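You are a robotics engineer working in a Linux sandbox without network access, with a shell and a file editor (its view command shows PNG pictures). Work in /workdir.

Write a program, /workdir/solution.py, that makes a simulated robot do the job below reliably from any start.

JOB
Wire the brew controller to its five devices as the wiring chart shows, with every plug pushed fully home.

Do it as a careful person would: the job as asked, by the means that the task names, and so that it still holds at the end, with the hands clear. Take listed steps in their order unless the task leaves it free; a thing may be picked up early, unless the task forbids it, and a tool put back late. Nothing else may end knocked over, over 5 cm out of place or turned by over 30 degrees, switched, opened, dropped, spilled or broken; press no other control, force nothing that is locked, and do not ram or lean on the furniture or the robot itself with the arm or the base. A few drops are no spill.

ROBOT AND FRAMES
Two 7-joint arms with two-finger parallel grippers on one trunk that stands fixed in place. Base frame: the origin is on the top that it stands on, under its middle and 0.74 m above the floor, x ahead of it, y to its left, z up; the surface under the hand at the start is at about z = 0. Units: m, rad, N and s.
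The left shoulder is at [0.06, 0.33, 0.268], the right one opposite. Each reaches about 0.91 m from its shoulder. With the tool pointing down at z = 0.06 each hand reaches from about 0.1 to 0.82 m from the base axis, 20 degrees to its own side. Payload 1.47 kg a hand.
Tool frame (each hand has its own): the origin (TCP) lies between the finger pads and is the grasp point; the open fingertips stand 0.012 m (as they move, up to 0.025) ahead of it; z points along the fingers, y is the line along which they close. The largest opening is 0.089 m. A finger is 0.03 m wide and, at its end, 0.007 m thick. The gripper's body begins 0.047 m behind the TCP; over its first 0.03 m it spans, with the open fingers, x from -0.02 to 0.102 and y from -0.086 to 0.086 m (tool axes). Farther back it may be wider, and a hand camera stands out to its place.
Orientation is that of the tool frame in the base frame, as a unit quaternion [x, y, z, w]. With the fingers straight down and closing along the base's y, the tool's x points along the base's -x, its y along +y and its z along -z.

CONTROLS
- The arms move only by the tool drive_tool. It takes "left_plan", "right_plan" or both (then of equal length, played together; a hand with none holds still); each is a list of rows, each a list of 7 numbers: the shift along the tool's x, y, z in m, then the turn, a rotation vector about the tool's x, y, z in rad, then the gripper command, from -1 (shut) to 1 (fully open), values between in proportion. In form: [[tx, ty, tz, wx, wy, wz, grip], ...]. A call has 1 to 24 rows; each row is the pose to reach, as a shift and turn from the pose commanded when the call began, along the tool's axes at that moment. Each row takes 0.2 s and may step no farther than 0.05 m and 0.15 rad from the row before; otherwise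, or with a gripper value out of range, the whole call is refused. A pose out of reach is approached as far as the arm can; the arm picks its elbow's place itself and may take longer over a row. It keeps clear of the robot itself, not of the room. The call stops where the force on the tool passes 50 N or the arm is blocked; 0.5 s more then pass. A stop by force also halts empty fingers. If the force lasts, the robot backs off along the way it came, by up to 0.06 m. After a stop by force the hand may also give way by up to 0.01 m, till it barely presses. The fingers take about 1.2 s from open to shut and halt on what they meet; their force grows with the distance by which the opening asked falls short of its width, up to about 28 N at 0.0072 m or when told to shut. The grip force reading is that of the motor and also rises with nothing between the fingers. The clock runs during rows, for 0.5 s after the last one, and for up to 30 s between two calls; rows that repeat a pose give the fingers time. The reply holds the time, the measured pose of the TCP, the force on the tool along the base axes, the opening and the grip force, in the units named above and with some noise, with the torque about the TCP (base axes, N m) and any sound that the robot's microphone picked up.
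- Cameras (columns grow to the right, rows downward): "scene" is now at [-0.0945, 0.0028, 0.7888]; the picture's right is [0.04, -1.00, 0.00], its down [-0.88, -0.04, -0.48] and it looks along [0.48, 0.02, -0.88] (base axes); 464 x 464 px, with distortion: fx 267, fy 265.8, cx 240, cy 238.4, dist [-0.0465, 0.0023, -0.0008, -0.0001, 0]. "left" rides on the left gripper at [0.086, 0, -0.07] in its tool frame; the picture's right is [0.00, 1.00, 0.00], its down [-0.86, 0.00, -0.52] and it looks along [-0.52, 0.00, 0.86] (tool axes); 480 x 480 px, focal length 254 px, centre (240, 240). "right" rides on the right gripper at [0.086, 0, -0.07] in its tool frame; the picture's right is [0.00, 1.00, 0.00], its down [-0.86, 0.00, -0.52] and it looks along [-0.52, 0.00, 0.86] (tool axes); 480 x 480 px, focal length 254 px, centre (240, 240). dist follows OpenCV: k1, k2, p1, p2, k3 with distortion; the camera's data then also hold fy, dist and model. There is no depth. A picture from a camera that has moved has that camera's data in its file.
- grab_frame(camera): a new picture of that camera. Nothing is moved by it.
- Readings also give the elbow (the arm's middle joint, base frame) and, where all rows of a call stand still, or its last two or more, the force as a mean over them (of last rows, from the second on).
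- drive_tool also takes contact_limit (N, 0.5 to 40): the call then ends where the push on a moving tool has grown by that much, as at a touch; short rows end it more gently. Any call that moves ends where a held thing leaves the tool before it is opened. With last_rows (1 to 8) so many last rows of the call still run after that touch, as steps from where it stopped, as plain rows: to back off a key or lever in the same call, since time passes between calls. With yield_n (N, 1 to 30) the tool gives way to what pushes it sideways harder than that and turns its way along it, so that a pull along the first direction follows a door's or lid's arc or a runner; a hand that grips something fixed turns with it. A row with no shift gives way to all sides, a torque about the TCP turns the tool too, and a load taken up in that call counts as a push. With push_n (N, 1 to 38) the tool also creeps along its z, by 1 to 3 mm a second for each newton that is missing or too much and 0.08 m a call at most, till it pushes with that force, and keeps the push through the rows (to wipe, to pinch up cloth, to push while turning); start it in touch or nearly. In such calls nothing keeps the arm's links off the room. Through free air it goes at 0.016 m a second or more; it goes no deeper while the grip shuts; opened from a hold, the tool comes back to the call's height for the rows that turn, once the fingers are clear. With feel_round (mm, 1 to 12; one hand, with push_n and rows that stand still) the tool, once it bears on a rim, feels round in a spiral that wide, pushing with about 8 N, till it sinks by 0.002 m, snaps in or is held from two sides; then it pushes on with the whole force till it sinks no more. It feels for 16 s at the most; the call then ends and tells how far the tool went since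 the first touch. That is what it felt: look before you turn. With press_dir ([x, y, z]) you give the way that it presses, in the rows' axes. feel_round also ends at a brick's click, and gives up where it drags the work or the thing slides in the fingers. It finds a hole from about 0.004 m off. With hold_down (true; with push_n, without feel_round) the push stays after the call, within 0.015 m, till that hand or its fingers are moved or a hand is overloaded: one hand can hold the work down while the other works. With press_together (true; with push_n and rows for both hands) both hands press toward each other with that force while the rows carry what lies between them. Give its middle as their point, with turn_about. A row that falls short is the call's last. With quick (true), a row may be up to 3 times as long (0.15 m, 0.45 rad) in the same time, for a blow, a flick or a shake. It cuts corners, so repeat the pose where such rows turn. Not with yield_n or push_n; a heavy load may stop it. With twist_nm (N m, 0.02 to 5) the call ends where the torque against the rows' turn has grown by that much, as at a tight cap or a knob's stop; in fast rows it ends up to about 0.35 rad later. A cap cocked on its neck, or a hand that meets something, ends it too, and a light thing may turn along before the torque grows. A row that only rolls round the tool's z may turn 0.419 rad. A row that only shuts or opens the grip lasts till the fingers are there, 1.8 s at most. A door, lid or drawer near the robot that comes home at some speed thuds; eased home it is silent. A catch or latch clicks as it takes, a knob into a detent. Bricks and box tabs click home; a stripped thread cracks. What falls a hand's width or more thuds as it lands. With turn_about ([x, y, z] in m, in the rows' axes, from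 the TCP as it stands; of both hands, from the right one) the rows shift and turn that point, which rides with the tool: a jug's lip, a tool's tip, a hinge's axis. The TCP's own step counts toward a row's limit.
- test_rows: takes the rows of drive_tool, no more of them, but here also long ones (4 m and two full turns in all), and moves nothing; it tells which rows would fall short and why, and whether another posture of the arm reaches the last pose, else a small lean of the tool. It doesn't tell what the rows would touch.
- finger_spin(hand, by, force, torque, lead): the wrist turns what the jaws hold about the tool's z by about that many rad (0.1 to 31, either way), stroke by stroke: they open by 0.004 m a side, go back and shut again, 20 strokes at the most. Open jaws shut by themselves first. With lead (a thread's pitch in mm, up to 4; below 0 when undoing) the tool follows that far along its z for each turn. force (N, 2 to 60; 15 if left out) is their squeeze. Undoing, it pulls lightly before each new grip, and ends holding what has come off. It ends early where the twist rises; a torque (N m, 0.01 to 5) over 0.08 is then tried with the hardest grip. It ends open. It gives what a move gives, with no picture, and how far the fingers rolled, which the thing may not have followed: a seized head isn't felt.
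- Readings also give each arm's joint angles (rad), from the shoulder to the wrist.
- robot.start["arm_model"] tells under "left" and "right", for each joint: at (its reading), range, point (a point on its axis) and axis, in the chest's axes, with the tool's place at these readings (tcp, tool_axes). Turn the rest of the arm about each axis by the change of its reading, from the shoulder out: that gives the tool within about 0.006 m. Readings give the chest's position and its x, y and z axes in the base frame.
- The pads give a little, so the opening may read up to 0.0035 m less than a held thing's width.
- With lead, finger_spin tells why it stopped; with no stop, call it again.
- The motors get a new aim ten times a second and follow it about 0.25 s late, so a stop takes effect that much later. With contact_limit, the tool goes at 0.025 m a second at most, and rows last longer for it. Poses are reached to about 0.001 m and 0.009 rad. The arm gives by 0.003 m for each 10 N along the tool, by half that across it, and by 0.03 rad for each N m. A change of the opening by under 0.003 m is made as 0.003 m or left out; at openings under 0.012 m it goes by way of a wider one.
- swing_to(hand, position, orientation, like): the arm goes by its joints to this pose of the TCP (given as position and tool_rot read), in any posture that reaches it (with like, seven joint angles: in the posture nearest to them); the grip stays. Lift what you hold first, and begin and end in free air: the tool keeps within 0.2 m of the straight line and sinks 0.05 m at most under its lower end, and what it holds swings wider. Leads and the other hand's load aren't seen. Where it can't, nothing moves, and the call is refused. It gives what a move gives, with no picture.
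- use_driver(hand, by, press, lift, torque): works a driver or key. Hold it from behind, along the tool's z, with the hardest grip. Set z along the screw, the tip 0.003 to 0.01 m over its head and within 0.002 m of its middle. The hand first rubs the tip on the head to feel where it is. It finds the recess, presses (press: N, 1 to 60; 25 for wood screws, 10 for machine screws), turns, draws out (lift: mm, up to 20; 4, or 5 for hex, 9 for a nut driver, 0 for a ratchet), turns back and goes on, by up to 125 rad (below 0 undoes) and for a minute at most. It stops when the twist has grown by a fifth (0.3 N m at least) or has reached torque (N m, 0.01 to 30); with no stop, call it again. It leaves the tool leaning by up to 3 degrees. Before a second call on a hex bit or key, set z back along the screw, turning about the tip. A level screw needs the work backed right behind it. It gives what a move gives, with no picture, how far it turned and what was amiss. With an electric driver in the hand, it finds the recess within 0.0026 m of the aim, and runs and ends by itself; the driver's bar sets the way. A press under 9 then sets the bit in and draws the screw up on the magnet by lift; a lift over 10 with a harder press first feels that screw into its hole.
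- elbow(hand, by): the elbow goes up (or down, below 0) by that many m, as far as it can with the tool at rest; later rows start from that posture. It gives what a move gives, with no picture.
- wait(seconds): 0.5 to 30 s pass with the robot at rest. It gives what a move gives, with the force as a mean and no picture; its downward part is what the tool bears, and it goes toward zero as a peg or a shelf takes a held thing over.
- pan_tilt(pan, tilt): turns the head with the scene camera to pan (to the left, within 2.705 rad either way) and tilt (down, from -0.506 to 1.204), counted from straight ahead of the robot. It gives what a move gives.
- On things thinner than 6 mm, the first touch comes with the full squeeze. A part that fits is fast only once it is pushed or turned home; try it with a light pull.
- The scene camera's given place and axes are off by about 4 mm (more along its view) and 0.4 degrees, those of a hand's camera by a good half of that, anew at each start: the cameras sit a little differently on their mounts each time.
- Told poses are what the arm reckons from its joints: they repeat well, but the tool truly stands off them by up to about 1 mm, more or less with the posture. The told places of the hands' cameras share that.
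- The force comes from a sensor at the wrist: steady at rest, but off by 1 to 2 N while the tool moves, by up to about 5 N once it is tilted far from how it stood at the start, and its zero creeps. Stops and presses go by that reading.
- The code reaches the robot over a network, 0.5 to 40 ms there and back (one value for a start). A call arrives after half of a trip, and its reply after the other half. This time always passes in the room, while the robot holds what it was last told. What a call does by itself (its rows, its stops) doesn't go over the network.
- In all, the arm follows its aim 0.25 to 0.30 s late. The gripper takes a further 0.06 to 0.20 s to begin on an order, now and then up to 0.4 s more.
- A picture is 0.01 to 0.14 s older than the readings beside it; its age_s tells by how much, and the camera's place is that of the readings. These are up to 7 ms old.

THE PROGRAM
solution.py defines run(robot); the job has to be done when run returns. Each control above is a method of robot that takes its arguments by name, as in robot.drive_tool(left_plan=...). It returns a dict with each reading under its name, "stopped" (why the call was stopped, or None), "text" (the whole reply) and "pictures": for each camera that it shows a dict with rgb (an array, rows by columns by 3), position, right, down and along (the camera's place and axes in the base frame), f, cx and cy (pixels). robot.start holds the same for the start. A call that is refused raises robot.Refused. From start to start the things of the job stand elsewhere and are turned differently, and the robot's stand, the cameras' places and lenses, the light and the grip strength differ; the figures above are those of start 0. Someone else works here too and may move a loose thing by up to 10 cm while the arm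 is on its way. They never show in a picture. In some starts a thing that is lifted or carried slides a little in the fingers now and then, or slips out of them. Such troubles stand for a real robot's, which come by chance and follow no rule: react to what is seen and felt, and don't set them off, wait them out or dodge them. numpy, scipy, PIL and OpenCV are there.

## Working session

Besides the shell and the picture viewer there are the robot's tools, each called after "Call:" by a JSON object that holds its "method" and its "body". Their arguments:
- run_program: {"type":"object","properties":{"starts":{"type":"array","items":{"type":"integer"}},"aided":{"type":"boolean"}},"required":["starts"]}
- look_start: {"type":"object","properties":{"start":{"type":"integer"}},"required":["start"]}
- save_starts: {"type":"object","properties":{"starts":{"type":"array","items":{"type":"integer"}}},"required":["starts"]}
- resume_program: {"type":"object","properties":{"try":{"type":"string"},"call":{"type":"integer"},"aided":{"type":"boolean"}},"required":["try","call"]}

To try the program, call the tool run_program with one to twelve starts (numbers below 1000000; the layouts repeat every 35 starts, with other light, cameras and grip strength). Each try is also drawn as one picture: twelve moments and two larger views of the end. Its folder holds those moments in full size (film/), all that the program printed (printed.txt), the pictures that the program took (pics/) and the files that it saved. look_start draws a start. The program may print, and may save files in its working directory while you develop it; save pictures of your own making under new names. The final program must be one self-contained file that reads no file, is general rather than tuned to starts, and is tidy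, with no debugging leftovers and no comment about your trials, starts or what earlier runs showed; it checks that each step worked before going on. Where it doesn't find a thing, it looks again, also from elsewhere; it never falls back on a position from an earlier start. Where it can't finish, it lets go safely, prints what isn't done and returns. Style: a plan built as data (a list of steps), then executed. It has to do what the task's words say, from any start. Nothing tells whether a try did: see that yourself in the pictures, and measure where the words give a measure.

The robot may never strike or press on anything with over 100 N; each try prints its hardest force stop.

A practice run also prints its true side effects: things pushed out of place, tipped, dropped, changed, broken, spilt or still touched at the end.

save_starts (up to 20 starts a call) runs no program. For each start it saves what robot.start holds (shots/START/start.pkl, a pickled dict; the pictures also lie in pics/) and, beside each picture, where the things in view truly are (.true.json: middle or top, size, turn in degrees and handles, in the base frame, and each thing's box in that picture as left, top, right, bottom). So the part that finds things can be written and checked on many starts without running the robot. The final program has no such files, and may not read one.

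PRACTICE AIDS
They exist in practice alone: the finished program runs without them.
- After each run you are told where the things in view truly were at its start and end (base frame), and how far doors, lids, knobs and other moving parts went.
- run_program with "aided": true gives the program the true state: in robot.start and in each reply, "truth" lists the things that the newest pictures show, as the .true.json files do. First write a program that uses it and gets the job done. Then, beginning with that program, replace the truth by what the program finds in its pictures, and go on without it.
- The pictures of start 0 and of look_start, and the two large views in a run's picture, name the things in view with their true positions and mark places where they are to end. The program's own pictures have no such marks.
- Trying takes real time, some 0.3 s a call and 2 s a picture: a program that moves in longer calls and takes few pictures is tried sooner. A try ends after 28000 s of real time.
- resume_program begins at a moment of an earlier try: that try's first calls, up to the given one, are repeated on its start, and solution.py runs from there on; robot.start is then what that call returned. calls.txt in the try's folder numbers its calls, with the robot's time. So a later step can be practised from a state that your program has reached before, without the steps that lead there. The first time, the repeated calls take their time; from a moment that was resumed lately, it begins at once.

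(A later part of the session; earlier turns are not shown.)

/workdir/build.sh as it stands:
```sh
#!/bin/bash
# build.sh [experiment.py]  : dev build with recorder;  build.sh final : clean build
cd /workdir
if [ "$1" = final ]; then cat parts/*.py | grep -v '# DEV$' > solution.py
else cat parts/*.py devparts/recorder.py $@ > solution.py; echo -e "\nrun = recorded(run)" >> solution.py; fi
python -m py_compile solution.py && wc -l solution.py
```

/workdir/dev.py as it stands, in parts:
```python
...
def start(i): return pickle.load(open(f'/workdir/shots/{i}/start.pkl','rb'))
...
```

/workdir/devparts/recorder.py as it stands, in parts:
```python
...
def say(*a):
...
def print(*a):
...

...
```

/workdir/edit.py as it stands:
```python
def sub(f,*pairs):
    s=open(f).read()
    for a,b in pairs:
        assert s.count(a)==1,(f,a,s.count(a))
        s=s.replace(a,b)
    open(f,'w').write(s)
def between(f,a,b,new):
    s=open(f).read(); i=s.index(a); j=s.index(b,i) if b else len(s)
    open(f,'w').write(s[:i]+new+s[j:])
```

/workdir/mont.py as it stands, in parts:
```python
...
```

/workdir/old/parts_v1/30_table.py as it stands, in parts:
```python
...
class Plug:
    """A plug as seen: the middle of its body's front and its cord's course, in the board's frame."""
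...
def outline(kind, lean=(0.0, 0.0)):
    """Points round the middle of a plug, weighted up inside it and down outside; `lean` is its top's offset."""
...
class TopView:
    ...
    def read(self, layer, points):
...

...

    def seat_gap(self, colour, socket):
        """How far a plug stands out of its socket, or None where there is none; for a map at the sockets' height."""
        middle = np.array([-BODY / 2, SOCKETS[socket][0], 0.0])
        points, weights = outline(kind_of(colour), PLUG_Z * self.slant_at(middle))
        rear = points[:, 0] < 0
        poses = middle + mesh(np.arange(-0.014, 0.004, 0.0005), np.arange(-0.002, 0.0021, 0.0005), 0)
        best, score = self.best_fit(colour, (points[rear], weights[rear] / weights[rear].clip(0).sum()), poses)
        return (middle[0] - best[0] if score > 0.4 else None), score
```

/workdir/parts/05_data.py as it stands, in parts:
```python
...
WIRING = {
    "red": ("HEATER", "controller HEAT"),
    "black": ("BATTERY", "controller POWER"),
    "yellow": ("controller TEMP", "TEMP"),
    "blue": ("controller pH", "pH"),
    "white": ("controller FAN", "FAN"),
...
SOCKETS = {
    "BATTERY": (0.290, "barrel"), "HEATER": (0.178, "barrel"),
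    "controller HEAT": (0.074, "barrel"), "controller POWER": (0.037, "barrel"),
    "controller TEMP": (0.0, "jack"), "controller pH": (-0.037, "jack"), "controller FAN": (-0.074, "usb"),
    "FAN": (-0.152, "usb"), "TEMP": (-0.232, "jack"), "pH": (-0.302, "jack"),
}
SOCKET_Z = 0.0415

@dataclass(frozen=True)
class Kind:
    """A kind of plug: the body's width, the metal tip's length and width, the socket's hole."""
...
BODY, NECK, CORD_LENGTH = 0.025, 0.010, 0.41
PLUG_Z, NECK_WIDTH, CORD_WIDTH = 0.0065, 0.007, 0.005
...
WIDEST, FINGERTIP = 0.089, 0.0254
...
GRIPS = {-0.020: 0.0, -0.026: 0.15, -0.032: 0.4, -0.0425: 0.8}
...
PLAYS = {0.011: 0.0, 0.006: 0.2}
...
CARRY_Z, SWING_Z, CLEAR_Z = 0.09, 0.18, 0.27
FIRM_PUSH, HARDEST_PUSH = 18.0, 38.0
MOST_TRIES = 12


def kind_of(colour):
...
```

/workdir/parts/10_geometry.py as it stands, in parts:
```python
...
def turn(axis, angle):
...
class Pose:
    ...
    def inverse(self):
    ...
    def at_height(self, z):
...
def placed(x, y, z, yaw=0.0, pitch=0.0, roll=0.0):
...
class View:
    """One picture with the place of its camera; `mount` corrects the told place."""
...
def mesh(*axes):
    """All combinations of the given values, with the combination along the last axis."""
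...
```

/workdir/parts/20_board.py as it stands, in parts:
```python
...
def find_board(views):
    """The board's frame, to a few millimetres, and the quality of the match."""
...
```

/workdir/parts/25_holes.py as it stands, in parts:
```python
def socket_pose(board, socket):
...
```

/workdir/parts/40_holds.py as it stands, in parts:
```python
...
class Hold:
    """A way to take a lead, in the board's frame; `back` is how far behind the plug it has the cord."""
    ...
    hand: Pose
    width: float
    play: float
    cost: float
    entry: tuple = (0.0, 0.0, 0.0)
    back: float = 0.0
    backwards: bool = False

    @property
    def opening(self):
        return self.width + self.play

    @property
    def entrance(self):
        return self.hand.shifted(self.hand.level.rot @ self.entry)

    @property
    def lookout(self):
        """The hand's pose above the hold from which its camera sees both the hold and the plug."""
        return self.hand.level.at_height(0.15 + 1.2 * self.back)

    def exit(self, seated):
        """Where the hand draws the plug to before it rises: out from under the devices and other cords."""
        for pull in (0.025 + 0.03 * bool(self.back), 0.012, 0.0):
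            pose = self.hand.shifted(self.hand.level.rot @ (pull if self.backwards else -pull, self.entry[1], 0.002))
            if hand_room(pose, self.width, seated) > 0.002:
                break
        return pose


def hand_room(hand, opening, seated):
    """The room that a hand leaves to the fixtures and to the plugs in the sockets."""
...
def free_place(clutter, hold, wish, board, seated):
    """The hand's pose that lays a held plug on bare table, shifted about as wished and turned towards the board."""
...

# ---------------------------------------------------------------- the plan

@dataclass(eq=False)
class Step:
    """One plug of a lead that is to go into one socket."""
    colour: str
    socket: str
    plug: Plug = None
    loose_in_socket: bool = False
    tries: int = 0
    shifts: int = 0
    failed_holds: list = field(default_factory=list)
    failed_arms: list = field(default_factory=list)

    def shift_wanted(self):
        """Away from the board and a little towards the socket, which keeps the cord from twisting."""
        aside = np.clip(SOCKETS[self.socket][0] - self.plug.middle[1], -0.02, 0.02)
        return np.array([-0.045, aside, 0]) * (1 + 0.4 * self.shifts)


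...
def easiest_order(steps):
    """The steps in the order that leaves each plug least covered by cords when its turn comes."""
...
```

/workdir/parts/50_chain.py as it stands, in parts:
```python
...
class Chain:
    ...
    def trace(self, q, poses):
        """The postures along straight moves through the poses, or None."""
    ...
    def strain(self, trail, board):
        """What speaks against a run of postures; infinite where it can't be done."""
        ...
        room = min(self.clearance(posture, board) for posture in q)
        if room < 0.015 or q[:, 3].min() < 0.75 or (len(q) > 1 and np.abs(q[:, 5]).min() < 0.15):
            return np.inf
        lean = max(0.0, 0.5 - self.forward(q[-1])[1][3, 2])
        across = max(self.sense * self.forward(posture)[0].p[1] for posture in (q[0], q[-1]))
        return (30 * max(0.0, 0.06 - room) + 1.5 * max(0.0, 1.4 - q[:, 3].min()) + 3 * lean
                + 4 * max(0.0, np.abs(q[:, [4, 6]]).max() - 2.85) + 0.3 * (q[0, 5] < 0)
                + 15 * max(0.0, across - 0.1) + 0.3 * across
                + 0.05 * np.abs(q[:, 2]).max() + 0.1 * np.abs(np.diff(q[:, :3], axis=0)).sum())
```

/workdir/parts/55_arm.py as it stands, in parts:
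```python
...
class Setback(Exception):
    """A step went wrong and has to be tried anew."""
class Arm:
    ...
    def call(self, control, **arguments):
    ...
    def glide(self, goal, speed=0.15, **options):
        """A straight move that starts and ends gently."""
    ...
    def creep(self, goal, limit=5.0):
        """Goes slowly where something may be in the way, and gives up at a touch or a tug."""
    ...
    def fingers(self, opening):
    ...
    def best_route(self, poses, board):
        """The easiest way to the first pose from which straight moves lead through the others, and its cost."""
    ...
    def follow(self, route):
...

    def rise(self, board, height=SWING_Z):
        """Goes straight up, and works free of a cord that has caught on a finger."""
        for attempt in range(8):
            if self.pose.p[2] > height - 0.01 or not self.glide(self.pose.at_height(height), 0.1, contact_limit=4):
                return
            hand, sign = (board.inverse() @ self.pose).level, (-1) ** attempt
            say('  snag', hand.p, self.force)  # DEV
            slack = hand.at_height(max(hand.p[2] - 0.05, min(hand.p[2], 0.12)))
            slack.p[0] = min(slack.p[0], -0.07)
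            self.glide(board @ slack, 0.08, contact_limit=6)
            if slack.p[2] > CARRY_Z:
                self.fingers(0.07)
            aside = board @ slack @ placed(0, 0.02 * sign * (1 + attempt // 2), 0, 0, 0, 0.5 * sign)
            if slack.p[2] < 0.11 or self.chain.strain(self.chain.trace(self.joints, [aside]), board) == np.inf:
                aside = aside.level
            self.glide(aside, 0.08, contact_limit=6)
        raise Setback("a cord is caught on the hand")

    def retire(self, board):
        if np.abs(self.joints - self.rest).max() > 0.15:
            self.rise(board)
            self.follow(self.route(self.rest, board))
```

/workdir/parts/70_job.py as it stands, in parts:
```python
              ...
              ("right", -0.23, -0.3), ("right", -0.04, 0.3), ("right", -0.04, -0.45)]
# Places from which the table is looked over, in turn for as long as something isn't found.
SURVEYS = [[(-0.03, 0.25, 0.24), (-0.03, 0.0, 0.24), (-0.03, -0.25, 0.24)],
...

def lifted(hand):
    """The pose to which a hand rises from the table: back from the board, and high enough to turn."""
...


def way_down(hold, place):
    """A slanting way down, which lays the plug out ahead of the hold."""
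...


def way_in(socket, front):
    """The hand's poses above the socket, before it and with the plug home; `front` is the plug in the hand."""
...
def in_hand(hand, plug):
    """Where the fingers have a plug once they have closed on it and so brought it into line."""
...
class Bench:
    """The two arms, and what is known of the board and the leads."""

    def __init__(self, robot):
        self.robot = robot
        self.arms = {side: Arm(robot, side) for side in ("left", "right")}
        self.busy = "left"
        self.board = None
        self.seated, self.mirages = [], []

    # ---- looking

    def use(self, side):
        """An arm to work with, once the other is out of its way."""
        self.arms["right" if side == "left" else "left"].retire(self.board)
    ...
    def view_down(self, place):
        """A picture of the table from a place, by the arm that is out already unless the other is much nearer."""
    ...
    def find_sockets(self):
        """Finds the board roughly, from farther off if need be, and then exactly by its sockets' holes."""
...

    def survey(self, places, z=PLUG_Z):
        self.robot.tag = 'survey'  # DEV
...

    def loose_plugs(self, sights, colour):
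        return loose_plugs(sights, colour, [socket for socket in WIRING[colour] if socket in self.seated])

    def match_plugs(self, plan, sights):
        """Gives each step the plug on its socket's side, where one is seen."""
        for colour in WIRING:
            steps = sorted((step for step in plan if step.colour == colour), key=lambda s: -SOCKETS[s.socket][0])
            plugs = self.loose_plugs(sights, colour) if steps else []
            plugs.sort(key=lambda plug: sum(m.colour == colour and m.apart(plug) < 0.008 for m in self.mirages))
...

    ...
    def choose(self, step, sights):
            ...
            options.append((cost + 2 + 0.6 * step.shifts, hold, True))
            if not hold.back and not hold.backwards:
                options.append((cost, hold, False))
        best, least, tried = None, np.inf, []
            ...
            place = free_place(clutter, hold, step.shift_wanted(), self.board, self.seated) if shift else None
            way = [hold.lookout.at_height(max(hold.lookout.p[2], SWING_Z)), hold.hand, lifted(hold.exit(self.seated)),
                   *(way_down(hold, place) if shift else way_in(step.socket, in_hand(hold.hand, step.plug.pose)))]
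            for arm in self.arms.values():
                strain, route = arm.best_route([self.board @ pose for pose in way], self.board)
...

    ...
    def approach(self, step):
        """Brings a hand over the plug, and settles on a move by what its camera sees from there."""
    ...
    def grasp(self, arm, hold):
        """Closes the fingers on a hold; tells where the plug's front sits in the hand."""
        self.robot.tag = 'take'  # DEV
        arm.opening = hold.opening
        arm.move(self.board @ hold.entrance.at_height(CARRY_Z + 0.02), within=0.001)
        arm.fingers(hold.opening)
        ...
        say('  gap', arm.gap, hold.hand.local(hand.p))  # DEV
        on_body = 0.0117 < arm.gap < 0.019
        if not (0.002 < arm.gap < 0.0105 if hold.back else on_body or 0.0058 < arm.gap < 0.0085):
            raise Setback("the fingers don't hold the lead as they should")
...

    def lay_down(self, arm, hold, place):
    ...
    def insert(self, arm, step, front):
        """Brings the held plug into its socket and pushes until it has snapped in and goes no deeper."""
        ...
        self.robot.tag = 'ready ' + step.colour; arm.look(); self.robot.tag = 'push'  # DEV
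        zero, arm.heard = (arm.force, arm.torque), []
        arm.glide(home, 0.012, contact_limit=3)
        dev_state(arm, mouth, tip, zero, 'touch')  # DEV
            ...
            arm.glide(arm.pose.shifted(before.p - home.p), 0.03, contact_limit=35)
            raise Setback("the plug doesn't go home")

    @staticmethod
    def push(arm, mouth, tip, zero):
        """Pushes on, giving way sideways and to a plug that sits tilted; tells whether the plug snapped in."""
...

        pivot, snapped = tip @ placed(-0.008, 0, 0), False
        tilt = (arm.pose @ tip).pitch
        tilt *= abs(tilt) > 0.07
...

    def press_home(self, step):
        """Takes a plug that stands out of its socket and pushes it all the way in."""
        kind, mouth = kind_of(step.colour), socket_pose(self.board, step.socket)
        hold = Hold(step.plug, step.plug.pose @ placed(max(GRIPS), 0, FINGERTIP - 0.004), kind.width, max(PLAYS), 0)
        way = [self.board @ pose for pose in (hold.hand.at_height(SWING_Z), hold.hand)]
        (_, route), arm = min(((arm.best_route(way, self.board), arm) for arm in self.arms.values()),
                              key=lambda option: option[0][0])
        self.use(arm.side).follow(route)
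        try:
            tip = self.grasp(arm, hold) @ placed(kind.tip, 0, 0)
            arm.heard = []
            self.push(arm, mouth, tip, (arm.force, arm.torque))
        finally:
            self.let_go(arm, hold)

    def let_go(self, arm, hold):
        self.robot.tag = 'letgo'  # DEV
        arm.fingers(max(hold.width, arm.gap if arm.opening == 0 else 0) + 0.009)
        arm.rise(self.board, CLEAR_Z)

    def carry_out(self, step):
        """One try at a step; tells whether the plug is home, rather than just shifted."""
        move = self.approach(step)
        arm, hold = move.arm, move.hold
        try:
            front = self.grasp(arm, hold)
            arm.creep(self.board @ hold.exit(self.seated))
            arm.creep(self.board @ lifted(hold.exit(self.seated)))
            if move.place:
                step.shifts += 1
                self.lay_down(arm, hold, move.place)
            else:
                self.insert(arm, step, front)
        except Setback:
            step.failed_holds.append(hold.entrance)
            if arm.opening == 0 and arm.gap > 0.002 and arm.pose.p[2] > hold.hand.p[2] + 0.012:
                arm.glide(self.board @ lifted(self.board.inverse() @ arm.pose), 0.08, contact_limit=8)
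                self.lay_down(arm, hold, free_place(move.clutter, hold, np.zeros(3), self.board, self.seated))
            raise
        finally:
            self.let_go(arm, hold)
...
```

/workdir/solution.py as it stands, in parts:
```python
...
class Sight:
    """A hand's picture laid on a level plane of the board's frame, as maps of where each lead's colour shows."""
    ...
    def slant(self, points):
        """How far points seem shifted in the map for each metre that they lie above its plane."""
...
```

```bash
cd /workdir && cp -r parts old/parts_v2 && python - <<'E'
from edit import *
# ---- chain: elbow fold
sub('parts/50_chain.py',
("""        if room < 0.015 or q[:, 3].min() < 0.75 or (len(q) > 1 and np.abs(q[:, 5]).min() < 0.15):
            return np.inf
""","""        straightest, tightest = q[:, 3].min(), q[:, 3].max()
        if room < 0.015 or straightest < 0.75 or tightest > 3.08 or (len(q) > 1 and np.abs(q[:, 5]).min() < 0.15):
            return np.inf
"""),
("""        return (30 * max(0.0, 0.06 - room) + 1.5 * max(0.0, 1.4 - q[:, 3].min()) + 3 * lean
                + 4 * max(0.0, np.abs(q[:, [4, 6]]).max() - 2.85) + 0.3 * (q[0, 5] < 0)
""","""        return (30 * max(0.0, 0.06 - room) + 1.5 * max(0.0, 1.4 - straightest) + 8 * max(0.0, tightest - 2.93)
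                + 3 * lean + 4 * max(0.0, np.abs(q[:, [4, 6]]).max() - 2.85) + 0.3 * (q[0, 5] < 0)
"""))
# ---- arm: rise
between('parts/55_arm.py','    def rise(','    def retire(','''    def rise(self, board, height=SWING_Z):
        """Goes straight up, and works free of whatever holds the arm back."""
        for attempt in range(8):
            for limit in (4, 6):
                stop = self.pose.p[2] < height - 0.01 and self.glide(self.pose.at_height(height), 0.1, contact_limit=limit)
                if not stop:
                    return
                if "blocked" in stop:
                    self.call(self.robot.elbow, hand=self.side, by=0.05)
            self.shed_cord(board, attempt)
        raise Setback("the hand can't rise")

    def shed_cord(self, board, attempt):
        """Slackens a cord that has caught on a finger and leans aside for it to slide off, farther each time."""
        hand, sign = (board.inverse() @ self.pose).level, (-1) ** attempt
        say('  snag', hand.p, self.force)  # DEV
        slack = hand.at_height(max(hand.p[2] - 0.05, min(hand.p[2], 0.12)))
        slack.p[0] = min(slack.p[0], -0.07)
        self.glide(board @ slack, 0.08, contact_limit=6)
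        if slack.p[2] > CARRY_Z:
            self.fingers(0.07)
        aside = board @ slack @ placed(0, 0.02 * sign * (1 + attempt // 2), 0, 0, 0, 0.5 * sign)
        for pose in (aside, aside.level)[slack.p[2] < 0.11:]:
            if self.chain.strain(self.chain.trace(self.joints, [pose]), board) < np.inf:
                self.glide(pose, 0.08, contact_limit=6)
                break

''')
# ---- seat check
between('parts/30_table.py','def seat_gap(',None,'''def plug_at(sights, colour, socket):
    """The plug that sits in a socket, home or not, or None; the sights are laid at the sockets' height."""
    middle = np.array([-BODY / 2, SOCKETS[socket][0], SOCKET_Z])
    sight = min(sights, key=lambda sight: np.linalg.norm(sight.slant(middle)))
    points, weights = outline(kind_of(colour), PLUG_Z * sight.slant(middle))
    rear = points[:, 0] < 0
    spots = middle + mesh(np.arange(-0.016, 0.004, 0.0005), np.arange(-0.002, 0.0021, 0.0005), 0).reshape(-1, 3)
    scores = sight.read(sight.whole[colour], spots[:, None] + points[rear]) @ weights[rear]
    plug = Plug(colour, np.r_[spots[scores.argmax()], 0, 0], scores.max() / weights[rear].clip(0).sum(), sight)
    return plug if plug.score > 0.3 and -plug.pose.p[0] < kind_of(colour).tip else None


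''')
sub('parts/40_holds.py',
("""    plug: Plug = None
    loose_in_socket: bool = False
""","""    state: str = LOOSE
    plug: Plug = None
"""),
("""# ---------------------------------------------------------------- the plan

""","""# ---------------------------------------------------------------- the plan

LOOSE, HALF_IN, HOME = "not in", "not fully home in", "home in"


"""),
("""    @property
    def entrance(self):""","""    @property
    def firm(self):
        \"\"\"Whether the plug can be pushed into its socket with this hold; a flat one would roll in a neck hold.\"\"\"
        return not (self.back or self.backwards or (self.width == NECK_WIDTH and kind_of(self.plug.colour).flat))

    @property
    def entrance(self):"""))
f='parts/70_job.py'
between(f,"# Places from which the table is looked over","@dataclass\nclass Move",'''# Places from which the table is looked over, and those that are added in turn while something isn't found.
SURVEY = [(-0.03, y, 0.24) for y in (0.25, 0.0, -0.25)]
SEARCHES = [[], [(-0.02, y, 0.19) for y in (0.32, 0.13, -0.13, -0.32)],
            [(-0.13, y, 0.24) for y in (0.3, 0.1, -0.1, -0.3)]]


''')
sub(f,
('''    """The two arms, and what is known of the board and the leads."""

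    def __init__(self, robot):
        self.robot = robot
''','''    """The two arms, the plan, and what is known of the board."""

    def __init__(self, robot, plan):
        self.robot, self.plan = robot, plan
'''),
("""        self.seated, self.mirages = [], []
""","""        self.mirages = []

    @property
    def seated(self):
        return [step.socket for step in self.plan if step.state != LOOSE]
"""))
between(f,"    def survey(","    def loose_plugs(",'''    def take_stock(self, places):
        """Looks the table and the sockets over, and brings each step up to date."""
        self.robot.tag = 'survey'  # DEV
        places = sorted(places, key=lambda place: place[1], reverse=self.busy == "left")
        views = {place: self.view_down(place) for place in places}
        sights = [Sight(views[place], self.board, SOCKET_Z) for place in SURVEY]
        for step in self.plan:
            self.check_seat(step, sights)
        self.match_plugs([Sight(view, self.board) for view in views.values()])

    def check_seat(self, step, sights):
        """Compares a step's socket with what is known of it; a second look decides where the two differ."""
        def seen(sights):
            plug = plug_at(sights, step.colour, step.socket)
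            if plug is None:
                return LOOSE, None
            return HOME if step.state == HOME and -plug.pose.p[0] < LOOSE_GAP else HALF_IN, plug

        state, step.plug = seen(sights)
        if state != step.state:
            self.robot.tag = 'seat'  # DEV
            say('  doubt', self.robot.n, step.socket, step.state, '->', state, step.plug and (step.plug.pose.p[0], step.plug.score))  # DEV
            place = (-0.02, np.clip(SOCKETS[step.socket][0], -0.28, 0.28), 0.19)
            step.state, step.plug = seen([Sight(self.view_down(place), self.board, SOCKET_Z)])
            say('  again', step.state, step.plug and (step.plug.pose.p[0], step.plug.score))  # DEV

''')
sub(f,
('''    def match_plugs(self, plan, sights):
        """Gives each step the plug on its socket's side, where one is seen."""
        for colour in WIRING:
            steps = sorted((step for step in plan if step.colour == colour), key=lambda s: -SOCKETS[s.socket][0])
''','''    def match_plugs(self, sights):
        """Gives each open step the loose plug on its socket's side, where one is seen."""
        for colour in WIRING:
            steps = [step for step in self.plan if step.colour == colour and step.state == LOOSE]
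'''),
("            if not hold.back and not hold.backwards:\n","            if hold.firm:\n"),
("""            way = [hold.lookout.at_height(max(hold.lookout.p[2], SWING_Z)), hold.hand, lifted(hold.exit(self.seated)),
                   *(way_down(hold, place) if shift else way_in(step.socket, in_hand(hold.hand, step.plug.pose)))]
""","""            way = [hold.lookout.at_height(max(hold.lookout.p[2], SWING_Z)), hold.entrance, hold.hand,
                   *hold.way_out(self.seated),
                   *(way_down(hold, place) if shift else way_in(step.socket, in_hand(hold.hand, step.plug.pose)))]
"""),
("""            raise Setback("the plug doesn't go home")

""","""            raise Setback("the plug doesn't go home")
        step.state = HOME

"""))
between(f,"    def press_home(",None,'''    def press_home(self, step):
        """Takes a plug that stands out of its socket and pushes it in, or else draws it out for a fresh try."""
        kind, mouth = kind_of(step.colour), socket_pose(self.board, step.socket)
        hold = Hold(step.plug, step.plug.pose @ placed(max(GRIPS), 0, FINGERTIP - 0.004), kind.width, max(PLAYS), 0)
        way = [self.board @ pose for pose in (hold.hand.at_height(SWING_Z), hold.hand)]
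        routes = {side: arm.best_route(way, self.board) for side, arm in self.arms.items()}
        arm = self.use(min(routes, key=lambda side: routes[side][0]))
        arm.follow(arm.best_route(way, self.board)[1])
        try:
            tip = self.grasp(arm, hold) @ placed(kind.tip, 0, 0)
            if not self.push(arm, mouth, tip, (arm.force, arm.torque)):
                outside = hold.hand @ placed(-0.05, 0, 0)
                if not arm.glide(self.board @ outside, 0.03, contact_limit=35):
                    arm.glide(self.board @ outside.at_height(FINGERTIP + 0.004), 0.06, contact_limit=4)
                raise Setback("the plug doesn't go home")
            step.state = HOME
        finally:
            self.let_go(arm, hold)

    def let_go(self, arm, hold):
        self.robot.tag = 'letgo'  # DEV
        held = arm.gap if arm.opening == 0 else 0.0
        arm.fingers(max(held, hold.width if hold.back else kind_of(hold.plug.colour).width) + 0.009)
        arm.rise(self.board, CLEAR_Z)

    def fetch(self, step):
        """Takes a loose plug to its socket, or to a free place if it can't be held well enough for that."""
        move = self.approach(step)
        arm, hold = move.arm, move.hold
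        try:
            front = self.grasp(arm, hold)
            if not move.place and kind_of(step.colour).flat and arm.gap < LEAST_BODY:
                raise Setback("the fingers have missed the plug's body")
            for pose in hold.way_out(self.seated):
                arm.creep(self.board @ pose)
            if move.place:
                step.shifts += 1
                self.lay_down(arm, hold, move.place)
            else:
                self.insert(arm, step, front)
        except Setback:
            step.failed_holds.append(hold.entrance)
            if arm.opening == 0 and arm.gap > 0.002 and arm.pose.p[2] > hold.hand.p[2] + 0.012:
                arm.glide(self.board @ lifted(self.board.inverse() @ arm.pose), 0.08, contact_limit=8)
                self.lay_down(arm, hold, free_place(move.clutter, hold, np.zeros(3), self.board, self.seated))
            raise
        finally:
            self.let_go(arm, hold)

    # ---- following the plan

    def next_step(self):
        """The step to work on now, or None where no open step's plug is in sight."""
        steps = [step for step in self.plan if step.state != HOME and step.plug and step.tries < MOST_TRIES]
        return next(iter([step for step in steps if step.state == HALF_IN] or easiest_order(steps)), None)

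    def work(self):
        """Goes on until the pictures show every plug home, or nothing more can be done."""
        fruitless = 0
        while fruitless < 2 * len(SEARCHES):
            try:
                fruitless += 1
                self.take_stock(SURVEY + SEARCHES[(fruitless - 1) % len(SEARCHES)])
                if all(step.state == HOME for step in self.plan):
                    say('seat', self.robot.n, *[(s.socket, round(float(s.plug.pose.p[0]), 4), round(float(s.plug.score), 2)) for s in self.plan])  # DEV
                    return
                step = self.next_step()
                if step:
                    say('==', self.robot.n, step.colour, step.socket, step.plug.pose.p[:2], round(step.plug.pose.yaw, 2), 'HALF' * (step.state == HALF_IN), 'unseen', [s.socket for s in self.plan if not s.plug])  # DEV
                    fruitless, step.tries = 0, step.tries + 1
                    (self.fetch if step.state == LOOSE else self.press_home)(step)
                    say('SEATED', self.robot.n, self.seated)  # DEV
            except Setback as setback:
                print(f"Trying anew: {setback}.")

    def stand_back(self):
        for arm in self.arms.values():
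            try:
                arm.retire(self.board)
            except Setback as setback:
                print(f"The {arm.side} arm stays where it is: {setback}.")


def run(robot):
    plan = [Step(colour, socket) for colour, sockets in WIRING.items() for socket in sockets]
    bench = Bench(robot, plan)
    try:
        bench.find_sockets()
        bench.work()
    except Setback as setback:
        print(f"Stopping: {setback}.")
    bench.stand_back()
    undone = [f"Not done: the {step.colour} lead is {step.state} {step.socket}." for step in plan if step.state != HOME]
    print("\\n".join(undone) or "All ten plugs are home.")
''')
sub(f,("        on_body = 0.0117 < arm.gap < 0.019\n","        on_body = LEAST_BODY < arm.gap < 0.019\n"),
("        pivot, snapped = tip @ placed(-0.008, 0, 0), False\n","        pivot, snapped = tip @ placed(-0.008, 0, 0), False\n"),
("""        arm.opening = hold.opening
        arm.move(self.board @ hold.entrance""","""        arm.opening, arm.heard = hold.opening, []
        arm.move(self.board @ hold.entrance"""),
("        zero, arm.heard = (arm.force, arm.torque), []\n","        zero = arm.force, arm.torque\n"))
between(f,"def lifted(","def way_down(","")
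sub('parts/40_holds.py',
('''    def exit(self, seated):
        """Where the hand draws the plug to before it rises: out from under the devices and other cords."""
''','''    def way_out(self, seated):
        """The hand's poses that draw the plug out from under the devices and other cords, and lift it."""
'''),
("""                break
        return pose

""",'''                break
        return [pose, lifted(pose)]


def lifted(hand):
    """The pose to which a hand rises from the table: back from the board, and high enough to turn."""
    return Pose(np.array([min(hand.p[0], -0.06), hand.p[1], CARRY_Z]), hand.rot)

'''))
sub('parts/05_data.py',("MOST_TRIES = 12\n","""LEAST_BODY = 0.0117  # fingers that close farther than this hold a neck or a cord
LOOSE_GAP = 0.0037   # a plug that seems to stand out by more is pushed again
MOST_TRIES = 12
"""))
E
./build.sh && cat > t42.py <<'E'
from dev import *
import types
bad=0
for i in range(20):
    st=start(i); b=find_board([View(p) for p in st['pictures'].values()])[0]
    R=types.SimpleNamespace(start=st,Refused=Exception)
    arms={s:Arm(R,s) for s in ('left','right')}
    for a in arms.values(): a.joints=a.rest.copy()
    places=SURVEY+SEARCHES[1]+SEARCHES[2]+[(-0.02,y,0.19) for y in (0.28,-0.28,-0.232)]
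    out=[]
    for p in places:
        c=[a.best_route([b@placed(*p,0,-0.25)],b)[0] for a in arms.values()]
        out.append(min(c))
    print(i,np.round(b.p[:2],2),np.round(out,1))
E
sed -i 's/^exec(.*/say=dev_error=dev_choice=dev_state=lambda *a:None\n&/' dev.py; time python t42.py
```

```text
1489 solution.py
0 [ 0.47 -0.  ] [0.1 0.1 0.3 0.1 0.  0.  0.2 0.  0.  0.  0.2 0.1 0.3 0.2]
1 [0.51 0.05] [0.1 0.1 0.5 0.1 0.  0.  0.3 0.1 0.  0.  0.5 0.1 0.4 0.2]
2 [ 0.52 -0.05] [0.  0.1 0.1 0.1 0.1 0.  0.2 0.  0.1 0.  0.2 0.  0.3 0.1]
3 [0.47 0.05] [0.1 0.1 0.4 0.1 0.  0.  0.3 0.  0.  0.  0.5 0.1 0.5 0.2]
4 [ 0.41 -0.05] [-0.   0.   0.2  0.1  0.   0.   0.2  0.   0.1  0.   0.1  0.1  0.2  0.1]
5 [0.52 0.05] [0.1 0.1 0.5 0.1 0.  0.  0.3 0.  0.  0.  0.3 0.1 0.5 0.2]
6 [0.47 0.  ] [0.1 0.1 0.3 0.1 0.  0.  0.2 0.  0.  0.  0.2 0.1 0.3 0.2]
7 [0.52 0.  ] [0.1 0.1 0.3 0.1 0.  0.  0.3 0.  0.  0.  0.2 0.1 0.3 0.1]
8 [0.51 0.05] [0.1 0.1 0.3 0.1 0.  0.  0.3 0.1 0.  0.  0.2 0.1 0.4 0.2]
9 [ 0.52 -0.1 ] [ 0.   0.   0.1  0.   0.1  0.1  0.2  0.   0.1 -0.   0.1  0.   0.2  0.1]
10 [0.52 0.05] [0.1 0.1 0.5 0.1 0.  0.  0.3 0.1 0.  0.  0.3 0.1 0.4 0.1]
11 [ 0.47 -0.05] [ 0.1  0.   0.2  0.1  0.   0.   0.2 -0.   0.1  0.   0.1  0.1  0.2  0.2]
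12 [0.47 0.  ] [0.1 0.1 0.2 0.1 0.  0.  0.2 0.  0.  0.  0.2 0.1 0.3 0.3]
13 [0.47 0.  ] [0.1 0.1 0.2 0.1 0.  0.  0.2 0.  0.  0.  0.2 0.1 0.3 0.2]
14 [0.52 0.05] [0.1 0.1 0.5 0.1 0.  0.  0.3 0.  0.  0.  0.3 0.1 0.4 0.1]
15 [0.52 0.  ] [0.1 0.1 0.3 0.1 0.  0.  0.3 0.1 0.  0.  0.2 0.1 0.3 0.2]
16 [0.46 0.  ] [0.1 0.1 0.3 0.1 0.  0.  0.2 0.  0.  0.  0.2 0.1 0.3 0.2]
17 [ 0.47 -0.05] [ 0.1  0.   0.1  0.1  0.   0.   0.2 -0.   0.1  0.   0.1  0.1  0.2  0.3]
18 [ 0.52 -0.05] [0.  0.1 0.3 0.1 0.1 0.  0.2 0.  0.  0.  0.2 0.  0.3 0.1]
19 [0.47 0.  ] [0.1 0.1 0.3 0.1 0.  0.  0.2 0.  0.  0.  0.2 0.1 0.3 0.2]
real	0m58.256s
user	0m52.368s
sys	0m4.352s
```

```bash
cd /workdir && cat > t43.py <<'E'
from dev import *
import types
st=start(6); b=placed(0.414,0,0)
R=types.SimpleNamespace(start=st,Refused=Exception)
arms={s:Arm(R,s) for s in ('left','right')}
for a in arms.values(): a.joints=a.rest.copy()
for yaw in (0,1.0,-1.0):
  print('yaw',yaw)
  for x in (0.19,0.22,0.25,0.28):
    out=[]
    for y in (-0.44,-0.36,-0.28,-0.2,-0.1,0,0.1,0.2,0.28,0.36):
        hand=placed(x-0.414,y,0.028,yaw); ex=hand@placed(-0.025,0,0)
        way=[hand.at_height(0.18),hand,ex,lifted(ex),placed(-0.06,np.clip(y,-0.3,0.29),0.09),placed(-0.02,np.clip(y,-0.3,0.29),0.063)]
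        c=[a.best_route([b@p for p in way],b) for a in arms.values()]
        k=int(np.argmin([v[0] for v in c])); out.append('%s%s%4.1f'%('LR'[k],' ' if c[k][1] is None or c[k][1][-1][5]>0 else 'f',c[k][0]))
    print(x,' '.join(out))
E
time python t43.py
```

```text
yaw 0
0.19 L  inf Rf 1.8 Rf 2.2 L  1.9 L  0.3 R  0.3 R  0.3 Lf 1.3 Lf 1.8 Lf 1.8
0.22 L  inf Rf 1.1 Rf 1.4 L  1.9 L  0.3 R  0.3 R  0.3 Lf 1.3 Lf 1.2 Lf 1.1
0.25 L  inf Rf 1.1 Rf 1.2 Rf 1.2 L  0.3 R  0.2 L  0.2 Lf 1.2 Lf 1.2 Lf 1.1
0.28 R  2.9 Rf 1.1 Rf 1.2 Rf 1.1 R  0.2 R  0.2 L  0.2 Lf 1.1 Lf 1.2 Lf 1.1
yaw 1.0
0.19 L  inf Rf 1.3 Rf 1.6 Rf 1.2 L  0.3 L  0.3 R  0.4 Lf 1.4 Lf 1.2 Lf 1.8
0.22 L  inf Rf 1.2 Rf 1.1 Rf 1.2 L  0.3 L  0.3 L  0.3 Lf 1.4 Lf 1.3 Lf 1.2
0.25 L  inf Rf 1.2 Rf 1.1 Rf 1.2 L  0.3 L  0.3 L  0.3 Lf 1.2 Lf 1.3 Lf 1.2
0.28 L  inf Rf 1.2 Rf 1.1 Rf 1.1 L  0.3 L  0.2 L  0.2 L  0.8 Lf 1.2 Lf 1.1
yaw -1.0
0.19 Rf 2.9 Rf 2.0 L  4.0 L  1.9 L  0.4 R  0.3 R  0.3 Lf 1.2 Lf 1.6 Lf 1.2
0.22 L  inf Rf 1.7 Rf 1.9 L  1.9 R  0.4 R  0.3 R  0.3 Lf 1.2 Lf 1.1 Lf 1.1
0.25 Rf 3.0 Rf 1.4 Rf 2.1 Rf 1.2 R  0.3 R  0.3 R  0.3 Lf 1.2 Lf 1.1 Lf 1.2
0.28 R  3.0 Rf 1.2 Rf 1.3 R  0.8 R  0.2 R  0.2 R  0.3 Lf 1.1 Lf 1.1 Lf 1.1
real	1m4.016s
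user	1m3.303s
sys	0m0.086s
```

Call:
{"method": "run_program", "body": {"starts": [0,5,6,7,9,10], "aided": true}}

```text
start 0: the program ran to its end; ended at 2101 s after 1337 calls; force stops 0; side effects: none; picture: runs/020_start0/film.png
truly, at the start (base frame, m): red lead middle [0.263, 0.216, 0.003]; red plug middle [0.388, 0.271, 0.007], turned -79.0 degrees; red plug middle [0.391, 0.205, 0.007], turned -80.0 degrees; black lead middle [0.279, 0.141, 0.004]; black plug middle [0.403, 0.142, 0.007], turned -105.0 degrees; black plug middle [0.404, 0.079, 0.007], turned -105.0 degrees; blue lead middle [0.296, 0.038, 0.003]; blue plug middle [0.431, 0.027, 0.007], turned -109.0 degrees; blue plug middle [0.409, -0.037, 0.007], turned -109.0 degrees; white lead middle [0.261, -0.125, 0.003]; white plug middle [0.391, -0.095, 0.007], turned -92.0 degrees; white plug middle [0.388, -0.163, 0.007], turned -92.0 degrees; yellow lead middle [0.175, -0.219, 0.003]; yellow plug middle [0.309, -0.208, 0.007], turned -100.0 degrees; yellow plug middle [0.298, -0.275, 0.007], turned -100.0 degrees; airlock bell middle [0.395, 0.385, 0.019], turned -90.0 degrees
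truly, at the end (base frame, m): red lead middle [0.364, 0.185, 0.026]; red plug middle [0.451, 0.179, 0.042], turned -92.0 degrees; red plug middle [0.452, 0.075, 0.042], turned -91.0 degrees; black lead middle [0.352, 0.158, 0.025]; black plug middle [0.451, 0.29, 0.043], turned -89.0 degrees; black plug middle [0.452, 0.037, 0.042], turned -90.0 degrees; blue lead middle [0.372, -0.139, 0.031]; blue plug middle [0.453, 0.055, 0.015], turned -24.0 degrees; blue plug middle [0.454, -0.302, 0.042], turned -91.0 degrees; white lead middle [0.327, -0.122, 0.017]; white plug middle [0.451, -0.074, 0.041], turned -88.0 degrees; white plug middle [0.451, -0.152, 0.042], turned -90.0 degrees; yellow lead middle [0.286, -0.087, 0.011]; yellow plug middle [0.454, 0.0, 0.042], turned -90.0 degrees; yellow plug middle [0.3, -0.274, 0.007], turned -149.0 degrees; airlock bell middle [0.395, 0.385, 0.019], turned -90.0 degrees
Trying anew: it found no way there; nothing moved.
Trying anew: it found no way there; nothing moved.
Trying anew: it found no way there; nothing moved.
Trying anew: it found no way there; nothing moved.
Trying anew: it found no way there; nothing moved.
Trying anew: it found no way there; nothing moved.
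Trying anew: it found no way there; nothing moved.
Trying anew: it found no way there; nothing moved.
Trying anew: it found no way there; nothing moved.
Trying anew: it found no way there; nothing moved.
Trying anew: it found no way there; nothing moved.
Trying anew: it found no way there; nothing moved.
Trying anew: stopped in row 2 (left hand): the force on the tool changed by as much as was asked; the commanded pose now lies on the row's line, as far along as the tool got.
Trying anew: no hand can get at the plug.
Trying anew: the fingers don't hold the lead as they should.
Trying anew: the fingers don't hold the lead as they should.
Trying anew: no hand can get at the plug.
Trying anew: no hand can get at the plug.
Trying anew: no hand can get at the plug.
Trying anew: no hand can get at the plug.
Trying anew: no hand can get at the plug.
Trying anew: no hand can get at the plug.
Trying anew: no hand can get at the plug.
Trying anew: no hand can get at the plug.
Not done: the yellow lead is not in TEMP.
Not done: the blue lead is not in controller pH.

start 5: the program ran to its end; ended at 1232 s after 714 calls; force stops 0; side effects: none; picture: runs/020_start5/film.png
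truly, at the start (base frame, m): red lead middle [0.25, 0.275, 0.003]; red plug middle [0.38, 0.248, 0.007], turned -117.0 degrees; red plug middle [0.349, 0.187, 0.007], turned -117.0 degrees; black lead middle [0.353, 0.18, 0.003]; black plug middle [0.464, 0.254, 0.007], turned -71.0 degrees; black plug middle [0.486, 0.19, 0.007], turned -71.0 degrees; blue lead middle [0.277, 0.022, 0.003]; blue plug middle [0.41, 0.046, 0.007], turned -94.0 degrees; blue plug middle [0.405, -0.022, 0.007], turned -95.0 degrees; white lead middle [0.321, -0.124, 0.004]; white plug middle [0.442, -0.073, 0.007], turned -76.0 degrees; white plug middle [0.453, -0.138, 0.007], turned -86.0 degrees; yellow lead middle [0.275, -0.201, 0.003]; yellow plug middle [0.409, -0.202, 0.007], turned -102.0 degrees; yellow plug middle [0.393, -0.267, 0.007], turned -105.0 degrees; airlock bell middle [0.355, 0.435, 0.019], turned -90.0 degrees
truly, at the end (base frame, m): red lead middle [0.376, 0.177, 0.019]; red plug middle [0.502, 0.228, 0.042], turned -90.0 degrees; red plug middle [0.502, 0.124, 0.042], turned -90.0 degrees; black lead middle [0.389, 0.214, 0.023]; black plug middle [0.501, 0.34, 0.042], turned -89.0 degrees; black plug middle [0.502, 0.087, 0.042], turned -90.0 degrees; blue lead middle [0.392, -0.118, 0.021]; blue plug middle [0.504, 0.013, 0.042], turned -90.0 degrees; blue plug middle [0.504, -0.252, 0.042], turned -90.0 degrees; white lead middle [0.377, -0.056, 0.016]; white plug middle [0.501, -0.024, 0.042], turned -90.0 degrees; white plug middle [0.501, -0.102, 0.041], turned -91.0 degrees; yellow lead middle [0.388, -0.065, 0.021]; yellow plug middle [0.504, 0.05, 0.042], turned -91.0 degrees; yellow plug middle [0.504, -0.182, 0.042], turned -90.0 degrees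; airlock bell middle [0.355, 0.435, 0.019], turned -90.0 degrees
All ten plugs are home.

start 6: the program ran to its end; ended at 1018 s after 628 calls; force stops 0; side effects: none; picture: runs/020_start6/film.png
truly, at the start (base frame, m): red lead middle [0.169, 0.222, 0.003]; red plug middle [0.294, 0.265, 0.007], turned -86.0 degrees; red plug middle [0.299, 0.197, 0.007], turned -86.0 degrees; black lead middle [0.303, 0.127, 0.003]; black plug middle [0.429, 0.167, 0.007], turned -87.0 degrees; black plug middle [0.433, 0.099, 0.007], turned -87.0 degrees; blue lead middle [0.23, -0.008, 0.003]; blue plug middle [0.365, 0.001, 0.007], turned -101.0 degrees; blue plug middle [0.352, -0.066, 0.007], turned -101.0 degrees; white lead middle [0.248, -0.159, 0.003]; white plug middle [0.37, -0.108, 0.007], turned -82.0 degrees; white plug middle [0.379, -0.175, 0.007], turned -82.0 degrees; yellow lead middle [0.248, -0.33, 0.003]; yellow plug middle [0.346, -0.238, 0.007], turned -61.0 degrees; yellow plug middle [0.378, -0.298, 0.007], turned -61.0 degrees; airlock bell middle [0.395, 0.385, 0.019], turned -90.0 degrees
truly, at the end (base frame, m): red lead middle [0.326, 0.122, 0.02]; red plug middle [0.452, 0.178, 0.042], turned -90.0 degrees; red plug middle [0.452, 0.074, 0.042], turned -90.0 degrees; black lead middle [0.34, 0.163, 0.02]; black plug middle [0.452, 0.29, 0.042], turned -90.0 degrees; black plug middle [0.452, 0.037, 0.042], turned -90.0 degrees; blue lead middle [0.342, -0.16, 0.024]; blue plug middle [0.454, -0.037, 0.042], turned -90.0 degrees; blue plug middle [0.454, -0.302, 0.042], turned -91.0 degrees; white lead middle [0.326, -0.102, 0.017]; white plug middle [0.451, -0.074, 0.042], turned -90.0 degrees; white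 plug middle [0.451, -0.151, 0.041], turned -91.0 degrees; yellow lead middle [0.339, -0.128, 0.023]; yellow plug middle [0.454, 0.0, 0.042], turned -90.0 degrees; yellow plug middle [0.454, -0.232, 0.042], turned -90.0 degrees; airlock bell middle [0.395, 0.385, 0.019], turned -90.0 degrees
Trying anew: stopped in row 2 (right hand): the force on the tool changed by as much as was asked; the commanded pose now lies on the row's line, as far along as the tool got.
All ten plugs are home.

start 7: the program ran to its end; ended at 1281 s after 754 calls; force stops 0; side effects: none; picture: runs/020_start7/film.png
truly, at the start (base frame, m): red lead middle [0.365, 0.258, 0.003]; red plug middle [0.496, 0.276, 0.007], turned -97.0 degrees; red plug middle [0.488, 0.208, 0.007], turned -97.0 degrees; black lead middle [0.25, 0.093, 0.003]; black plug middle [0.382, 0.075, 0.007], turned -113.0 degrees; black plug middle [0.355, 0.012, 0.007], turned -113.0 degrees; blue lead middle [0.334, 0.051, 0.004]; blue plug middle [0.468, 0.057, 0.007], turned -106.0 degrees; blue plug middle [0.449, -0.009, 0.007], turned -106.0 degrees; white lead middle [0.34, -0.136, 0.003]; white plug middle [0.471, -0.117, 0.007], turned -96.0 degrees; white plug middle [0.464, -0.184, 0.007], turned -97.0 degrees; yellow lead middle [0.324, -0.357, 0.003]; yellow plug middle [0.421, -0.263, 0.007], turned -61.0 degrees; yellow plug middle [0.454, -0.323, 0.007], turned -61.0 degrees; airlock bell middle [0.355, 0.385, 0.019], turned -90.0 degrees
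truly, at the end (base frame, m): red lead middle [0.39, 0.166, 0.024]; red plug middle [0.501, 0.178, 0.042], turned -90.0 degrees; red plug middle [0.502, 0.074, 0.042], turned -90.0 degrees; black lead middle [0.393, 0.171, 0.029]; black plug middle [0.501, 0.038, 0.042], turned -92.0 degrees; black plug middle [0.502, 0.29, 0.042], turned -90.0 degrees; blue lead middle [0.392, -0.168, 0.019]; blue plug middle [0.504, -0.037, 0.042], turned -90.0 degrees; blue plug middle [0.504, -0.302, 0.042], turned -90.0 degrees; white lead middle [0.378, -0.098, 0.016]; white plug middle [0.501, -0.074, 0.042], turned -90.0 degrees; white plug middle [0.501, -0.151, 0.042], turned -91.0 degrees; yellow lead middle [0.422, -0.113, 0.027]; yellow plug middle [0.504, 0.0, 0.042], turned -90.0 degrees; yellow plug middle [0.504, -0.232, 0.042], turned -91.0 degrees; airlock bell middle [0.355, 0.385, 0.019], turned -90.0 degrees
Trying anew: stopped in row 1 (left hand): the force on the tool changed by as much as was asked; the commanded pose now lies on the row's line, as far along as the tool got.
Trying anew: the fingers can't get down round the lead.
All ten plugs are home.

start 9: the program ran to its end; ended at 1011 s after 613 calls; force stops 0; side effects: none; picture: runs/020_start9/film.png
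truly, at the start (base frame, m): red lead middle [0.357, 0.233, 0.003]; red plug middle [0.492, 0.23, 0.007], turned -109.0 degrees; red plug middle [0.469, 0.165, 0.007], turned -109.0 degrees; black lead middle [0.288, 0.071, 0.003]; black plug middle [0.421, 0.076, 0.007], turned -103.0 degrees; black plug middle [0.406, 0.01, 0.007], turned -103.0 degrees; blue lead middle [0.31, -0.081, 0.003]; blue plug middle [0.443, -0.056, 0.007], turned -94.0 degrees; blue plug middle [0.438, -0.124, 0.007], turned -94.0 degrees; white lead middle [0.282, -0.245, 0.003]; white plug middle [0.397, -0.178, 0.007], turned -75.0 degrees; white plug middle [0.415, -0.244, 0.007], turned -75.0 degrees; yellow lead middle [0.327, -0.402, 0.003]; yellow plug middle [0.459, -0.376, 0.007], turned -94.0 degrees; yellow plug middle [0.455, -0.444, 0.007], turned -94.0 degrees; airlock bell middle [0.355, 0.285, 0.019], turned -90.0 degrees
truly, at the end (base frame, m): red lead middle [0.391, 0.013, 0.021]; red plug middle [0.502, 0.078, 0.042], turned -89.0 degrees; red plug middle [0.502, -0.026, 0.042], turned -90.0 degrees; black lead middle [0.389, 0.063, 0.027]; black plug middle [0.501, 0.19, 0.043], turned -90.0 degrees; black plug middle [0.502, -0.063, 0.042], turned -91.0 degrees; blue lead middle [0.392, -0.269, 0.024]; blue plug middle [0.504, -0.137, 0.042], turned -90.0 degrees; blue plug middle [0.504, -0.402, 0.042], turned -90.0 degrees; white lead middle [0.378, -0.227, 0.016]; white plug middle [0.501, -0.175, 0.042], turned -87.0 degrees; white plug middle [0.502, -0.252, 0.042], turned -90.0 degrees; yellow lead middle [0.424, -0.213, 0.028]; yellow plug middle [0.504, -0.1, 0.042], turned -90.0 degrees; yellow plug middle [0.504, -0.332, 0.042], turned -91.0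 degrees; stick thermometer middle [0.455, 0.5, 0.067], turned -90.0 degrees
All ten plugs are home.

start 10: the program ran to its end; ended at 994 s after 579 calls; force stops 0; side effects: none; picture: runs/020_start10/film.png
truly, at the start (base frame, m): red lead middle [0.287, 0.328, 0.003]; red plug middle [0.416, 0.361, 0.007], turned -91.0 degrees; red plug middle [0.415, 0.293, 0.007], turned -91.0 degrees; black lead middle [0.217, 0.064, 0.003]; black plug middle [0.34, 0.115, 0.007], turned -83.0 degrees; black plug middle [0.348, 0.047, 0.007], turned -83.0 degrees; blue lead middle [0.346, 0.011, 0.005]; blue plug middle [0.459, 0.08, 0.007], turned -72.0 degrees; blue plug middle [0.481, 0.015, 0.007], turned -72.0 degrees; white lead middle [0.325, -0.071, 0.003]; white plug middle [0.45, -0.025, 0.007], turned -85.0 degrees; white plug middle [0.456, -0.093, 0.007], turned -85.0 degrees; yellow lead middle [0.337, -0.295, 0.003]; yellow plug middle [0.427, -0.194, 0.007], turned -57.0 degrees; yellow plug middle [0.464, -0.251, 0.007], turned -57.0 degrees; airlock bell middle [0.355, 0.435, 0.019], turned -90.0 degrees
truly, at the end (base frame, m): red lead middle [0.376, 0.178, 0.019]; red plug middle [0.502, 0.228, 0.042], turned -90.0 degrees; red plug middle [0.502, 0.124, 0.042], turned -90.0 degrees; black lead middle [0.39, 0.213, 0.02]; black plug middle [0.502, 0.34, 0.042], turned -90.0 degrees; black plug middle [0.501, 0.087, 0.041], turned -90.0 degrees; blue lead middle [0.391, -0.11, 0.026]; blue plug middle [0.504, 0.013, 0.042], turned -90.0 degrees; blue plug middle [0.504, -0.252, 0.042], turned -91.0 degrees; white lead middle [0.376, -0.052, 0.019]; white plug middle [0.501, -0.024, 0.041], turned -90.0 degrees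; white plug middle [0.501, -0.102, 0.042], turned -90.0 degrees; yellow lead middle [0.39, -0.077, 0.021]; yellow plug middle [0.504, 0.05, 0.042], turned -90.0 degrees; yellow plug middle [0.504, -0.182, 0.042], turned -90.0 degrees; airlock bell middle [0.355, 0.435, 0.019], turned -90.0 degrees
All ten plugs are home.
```

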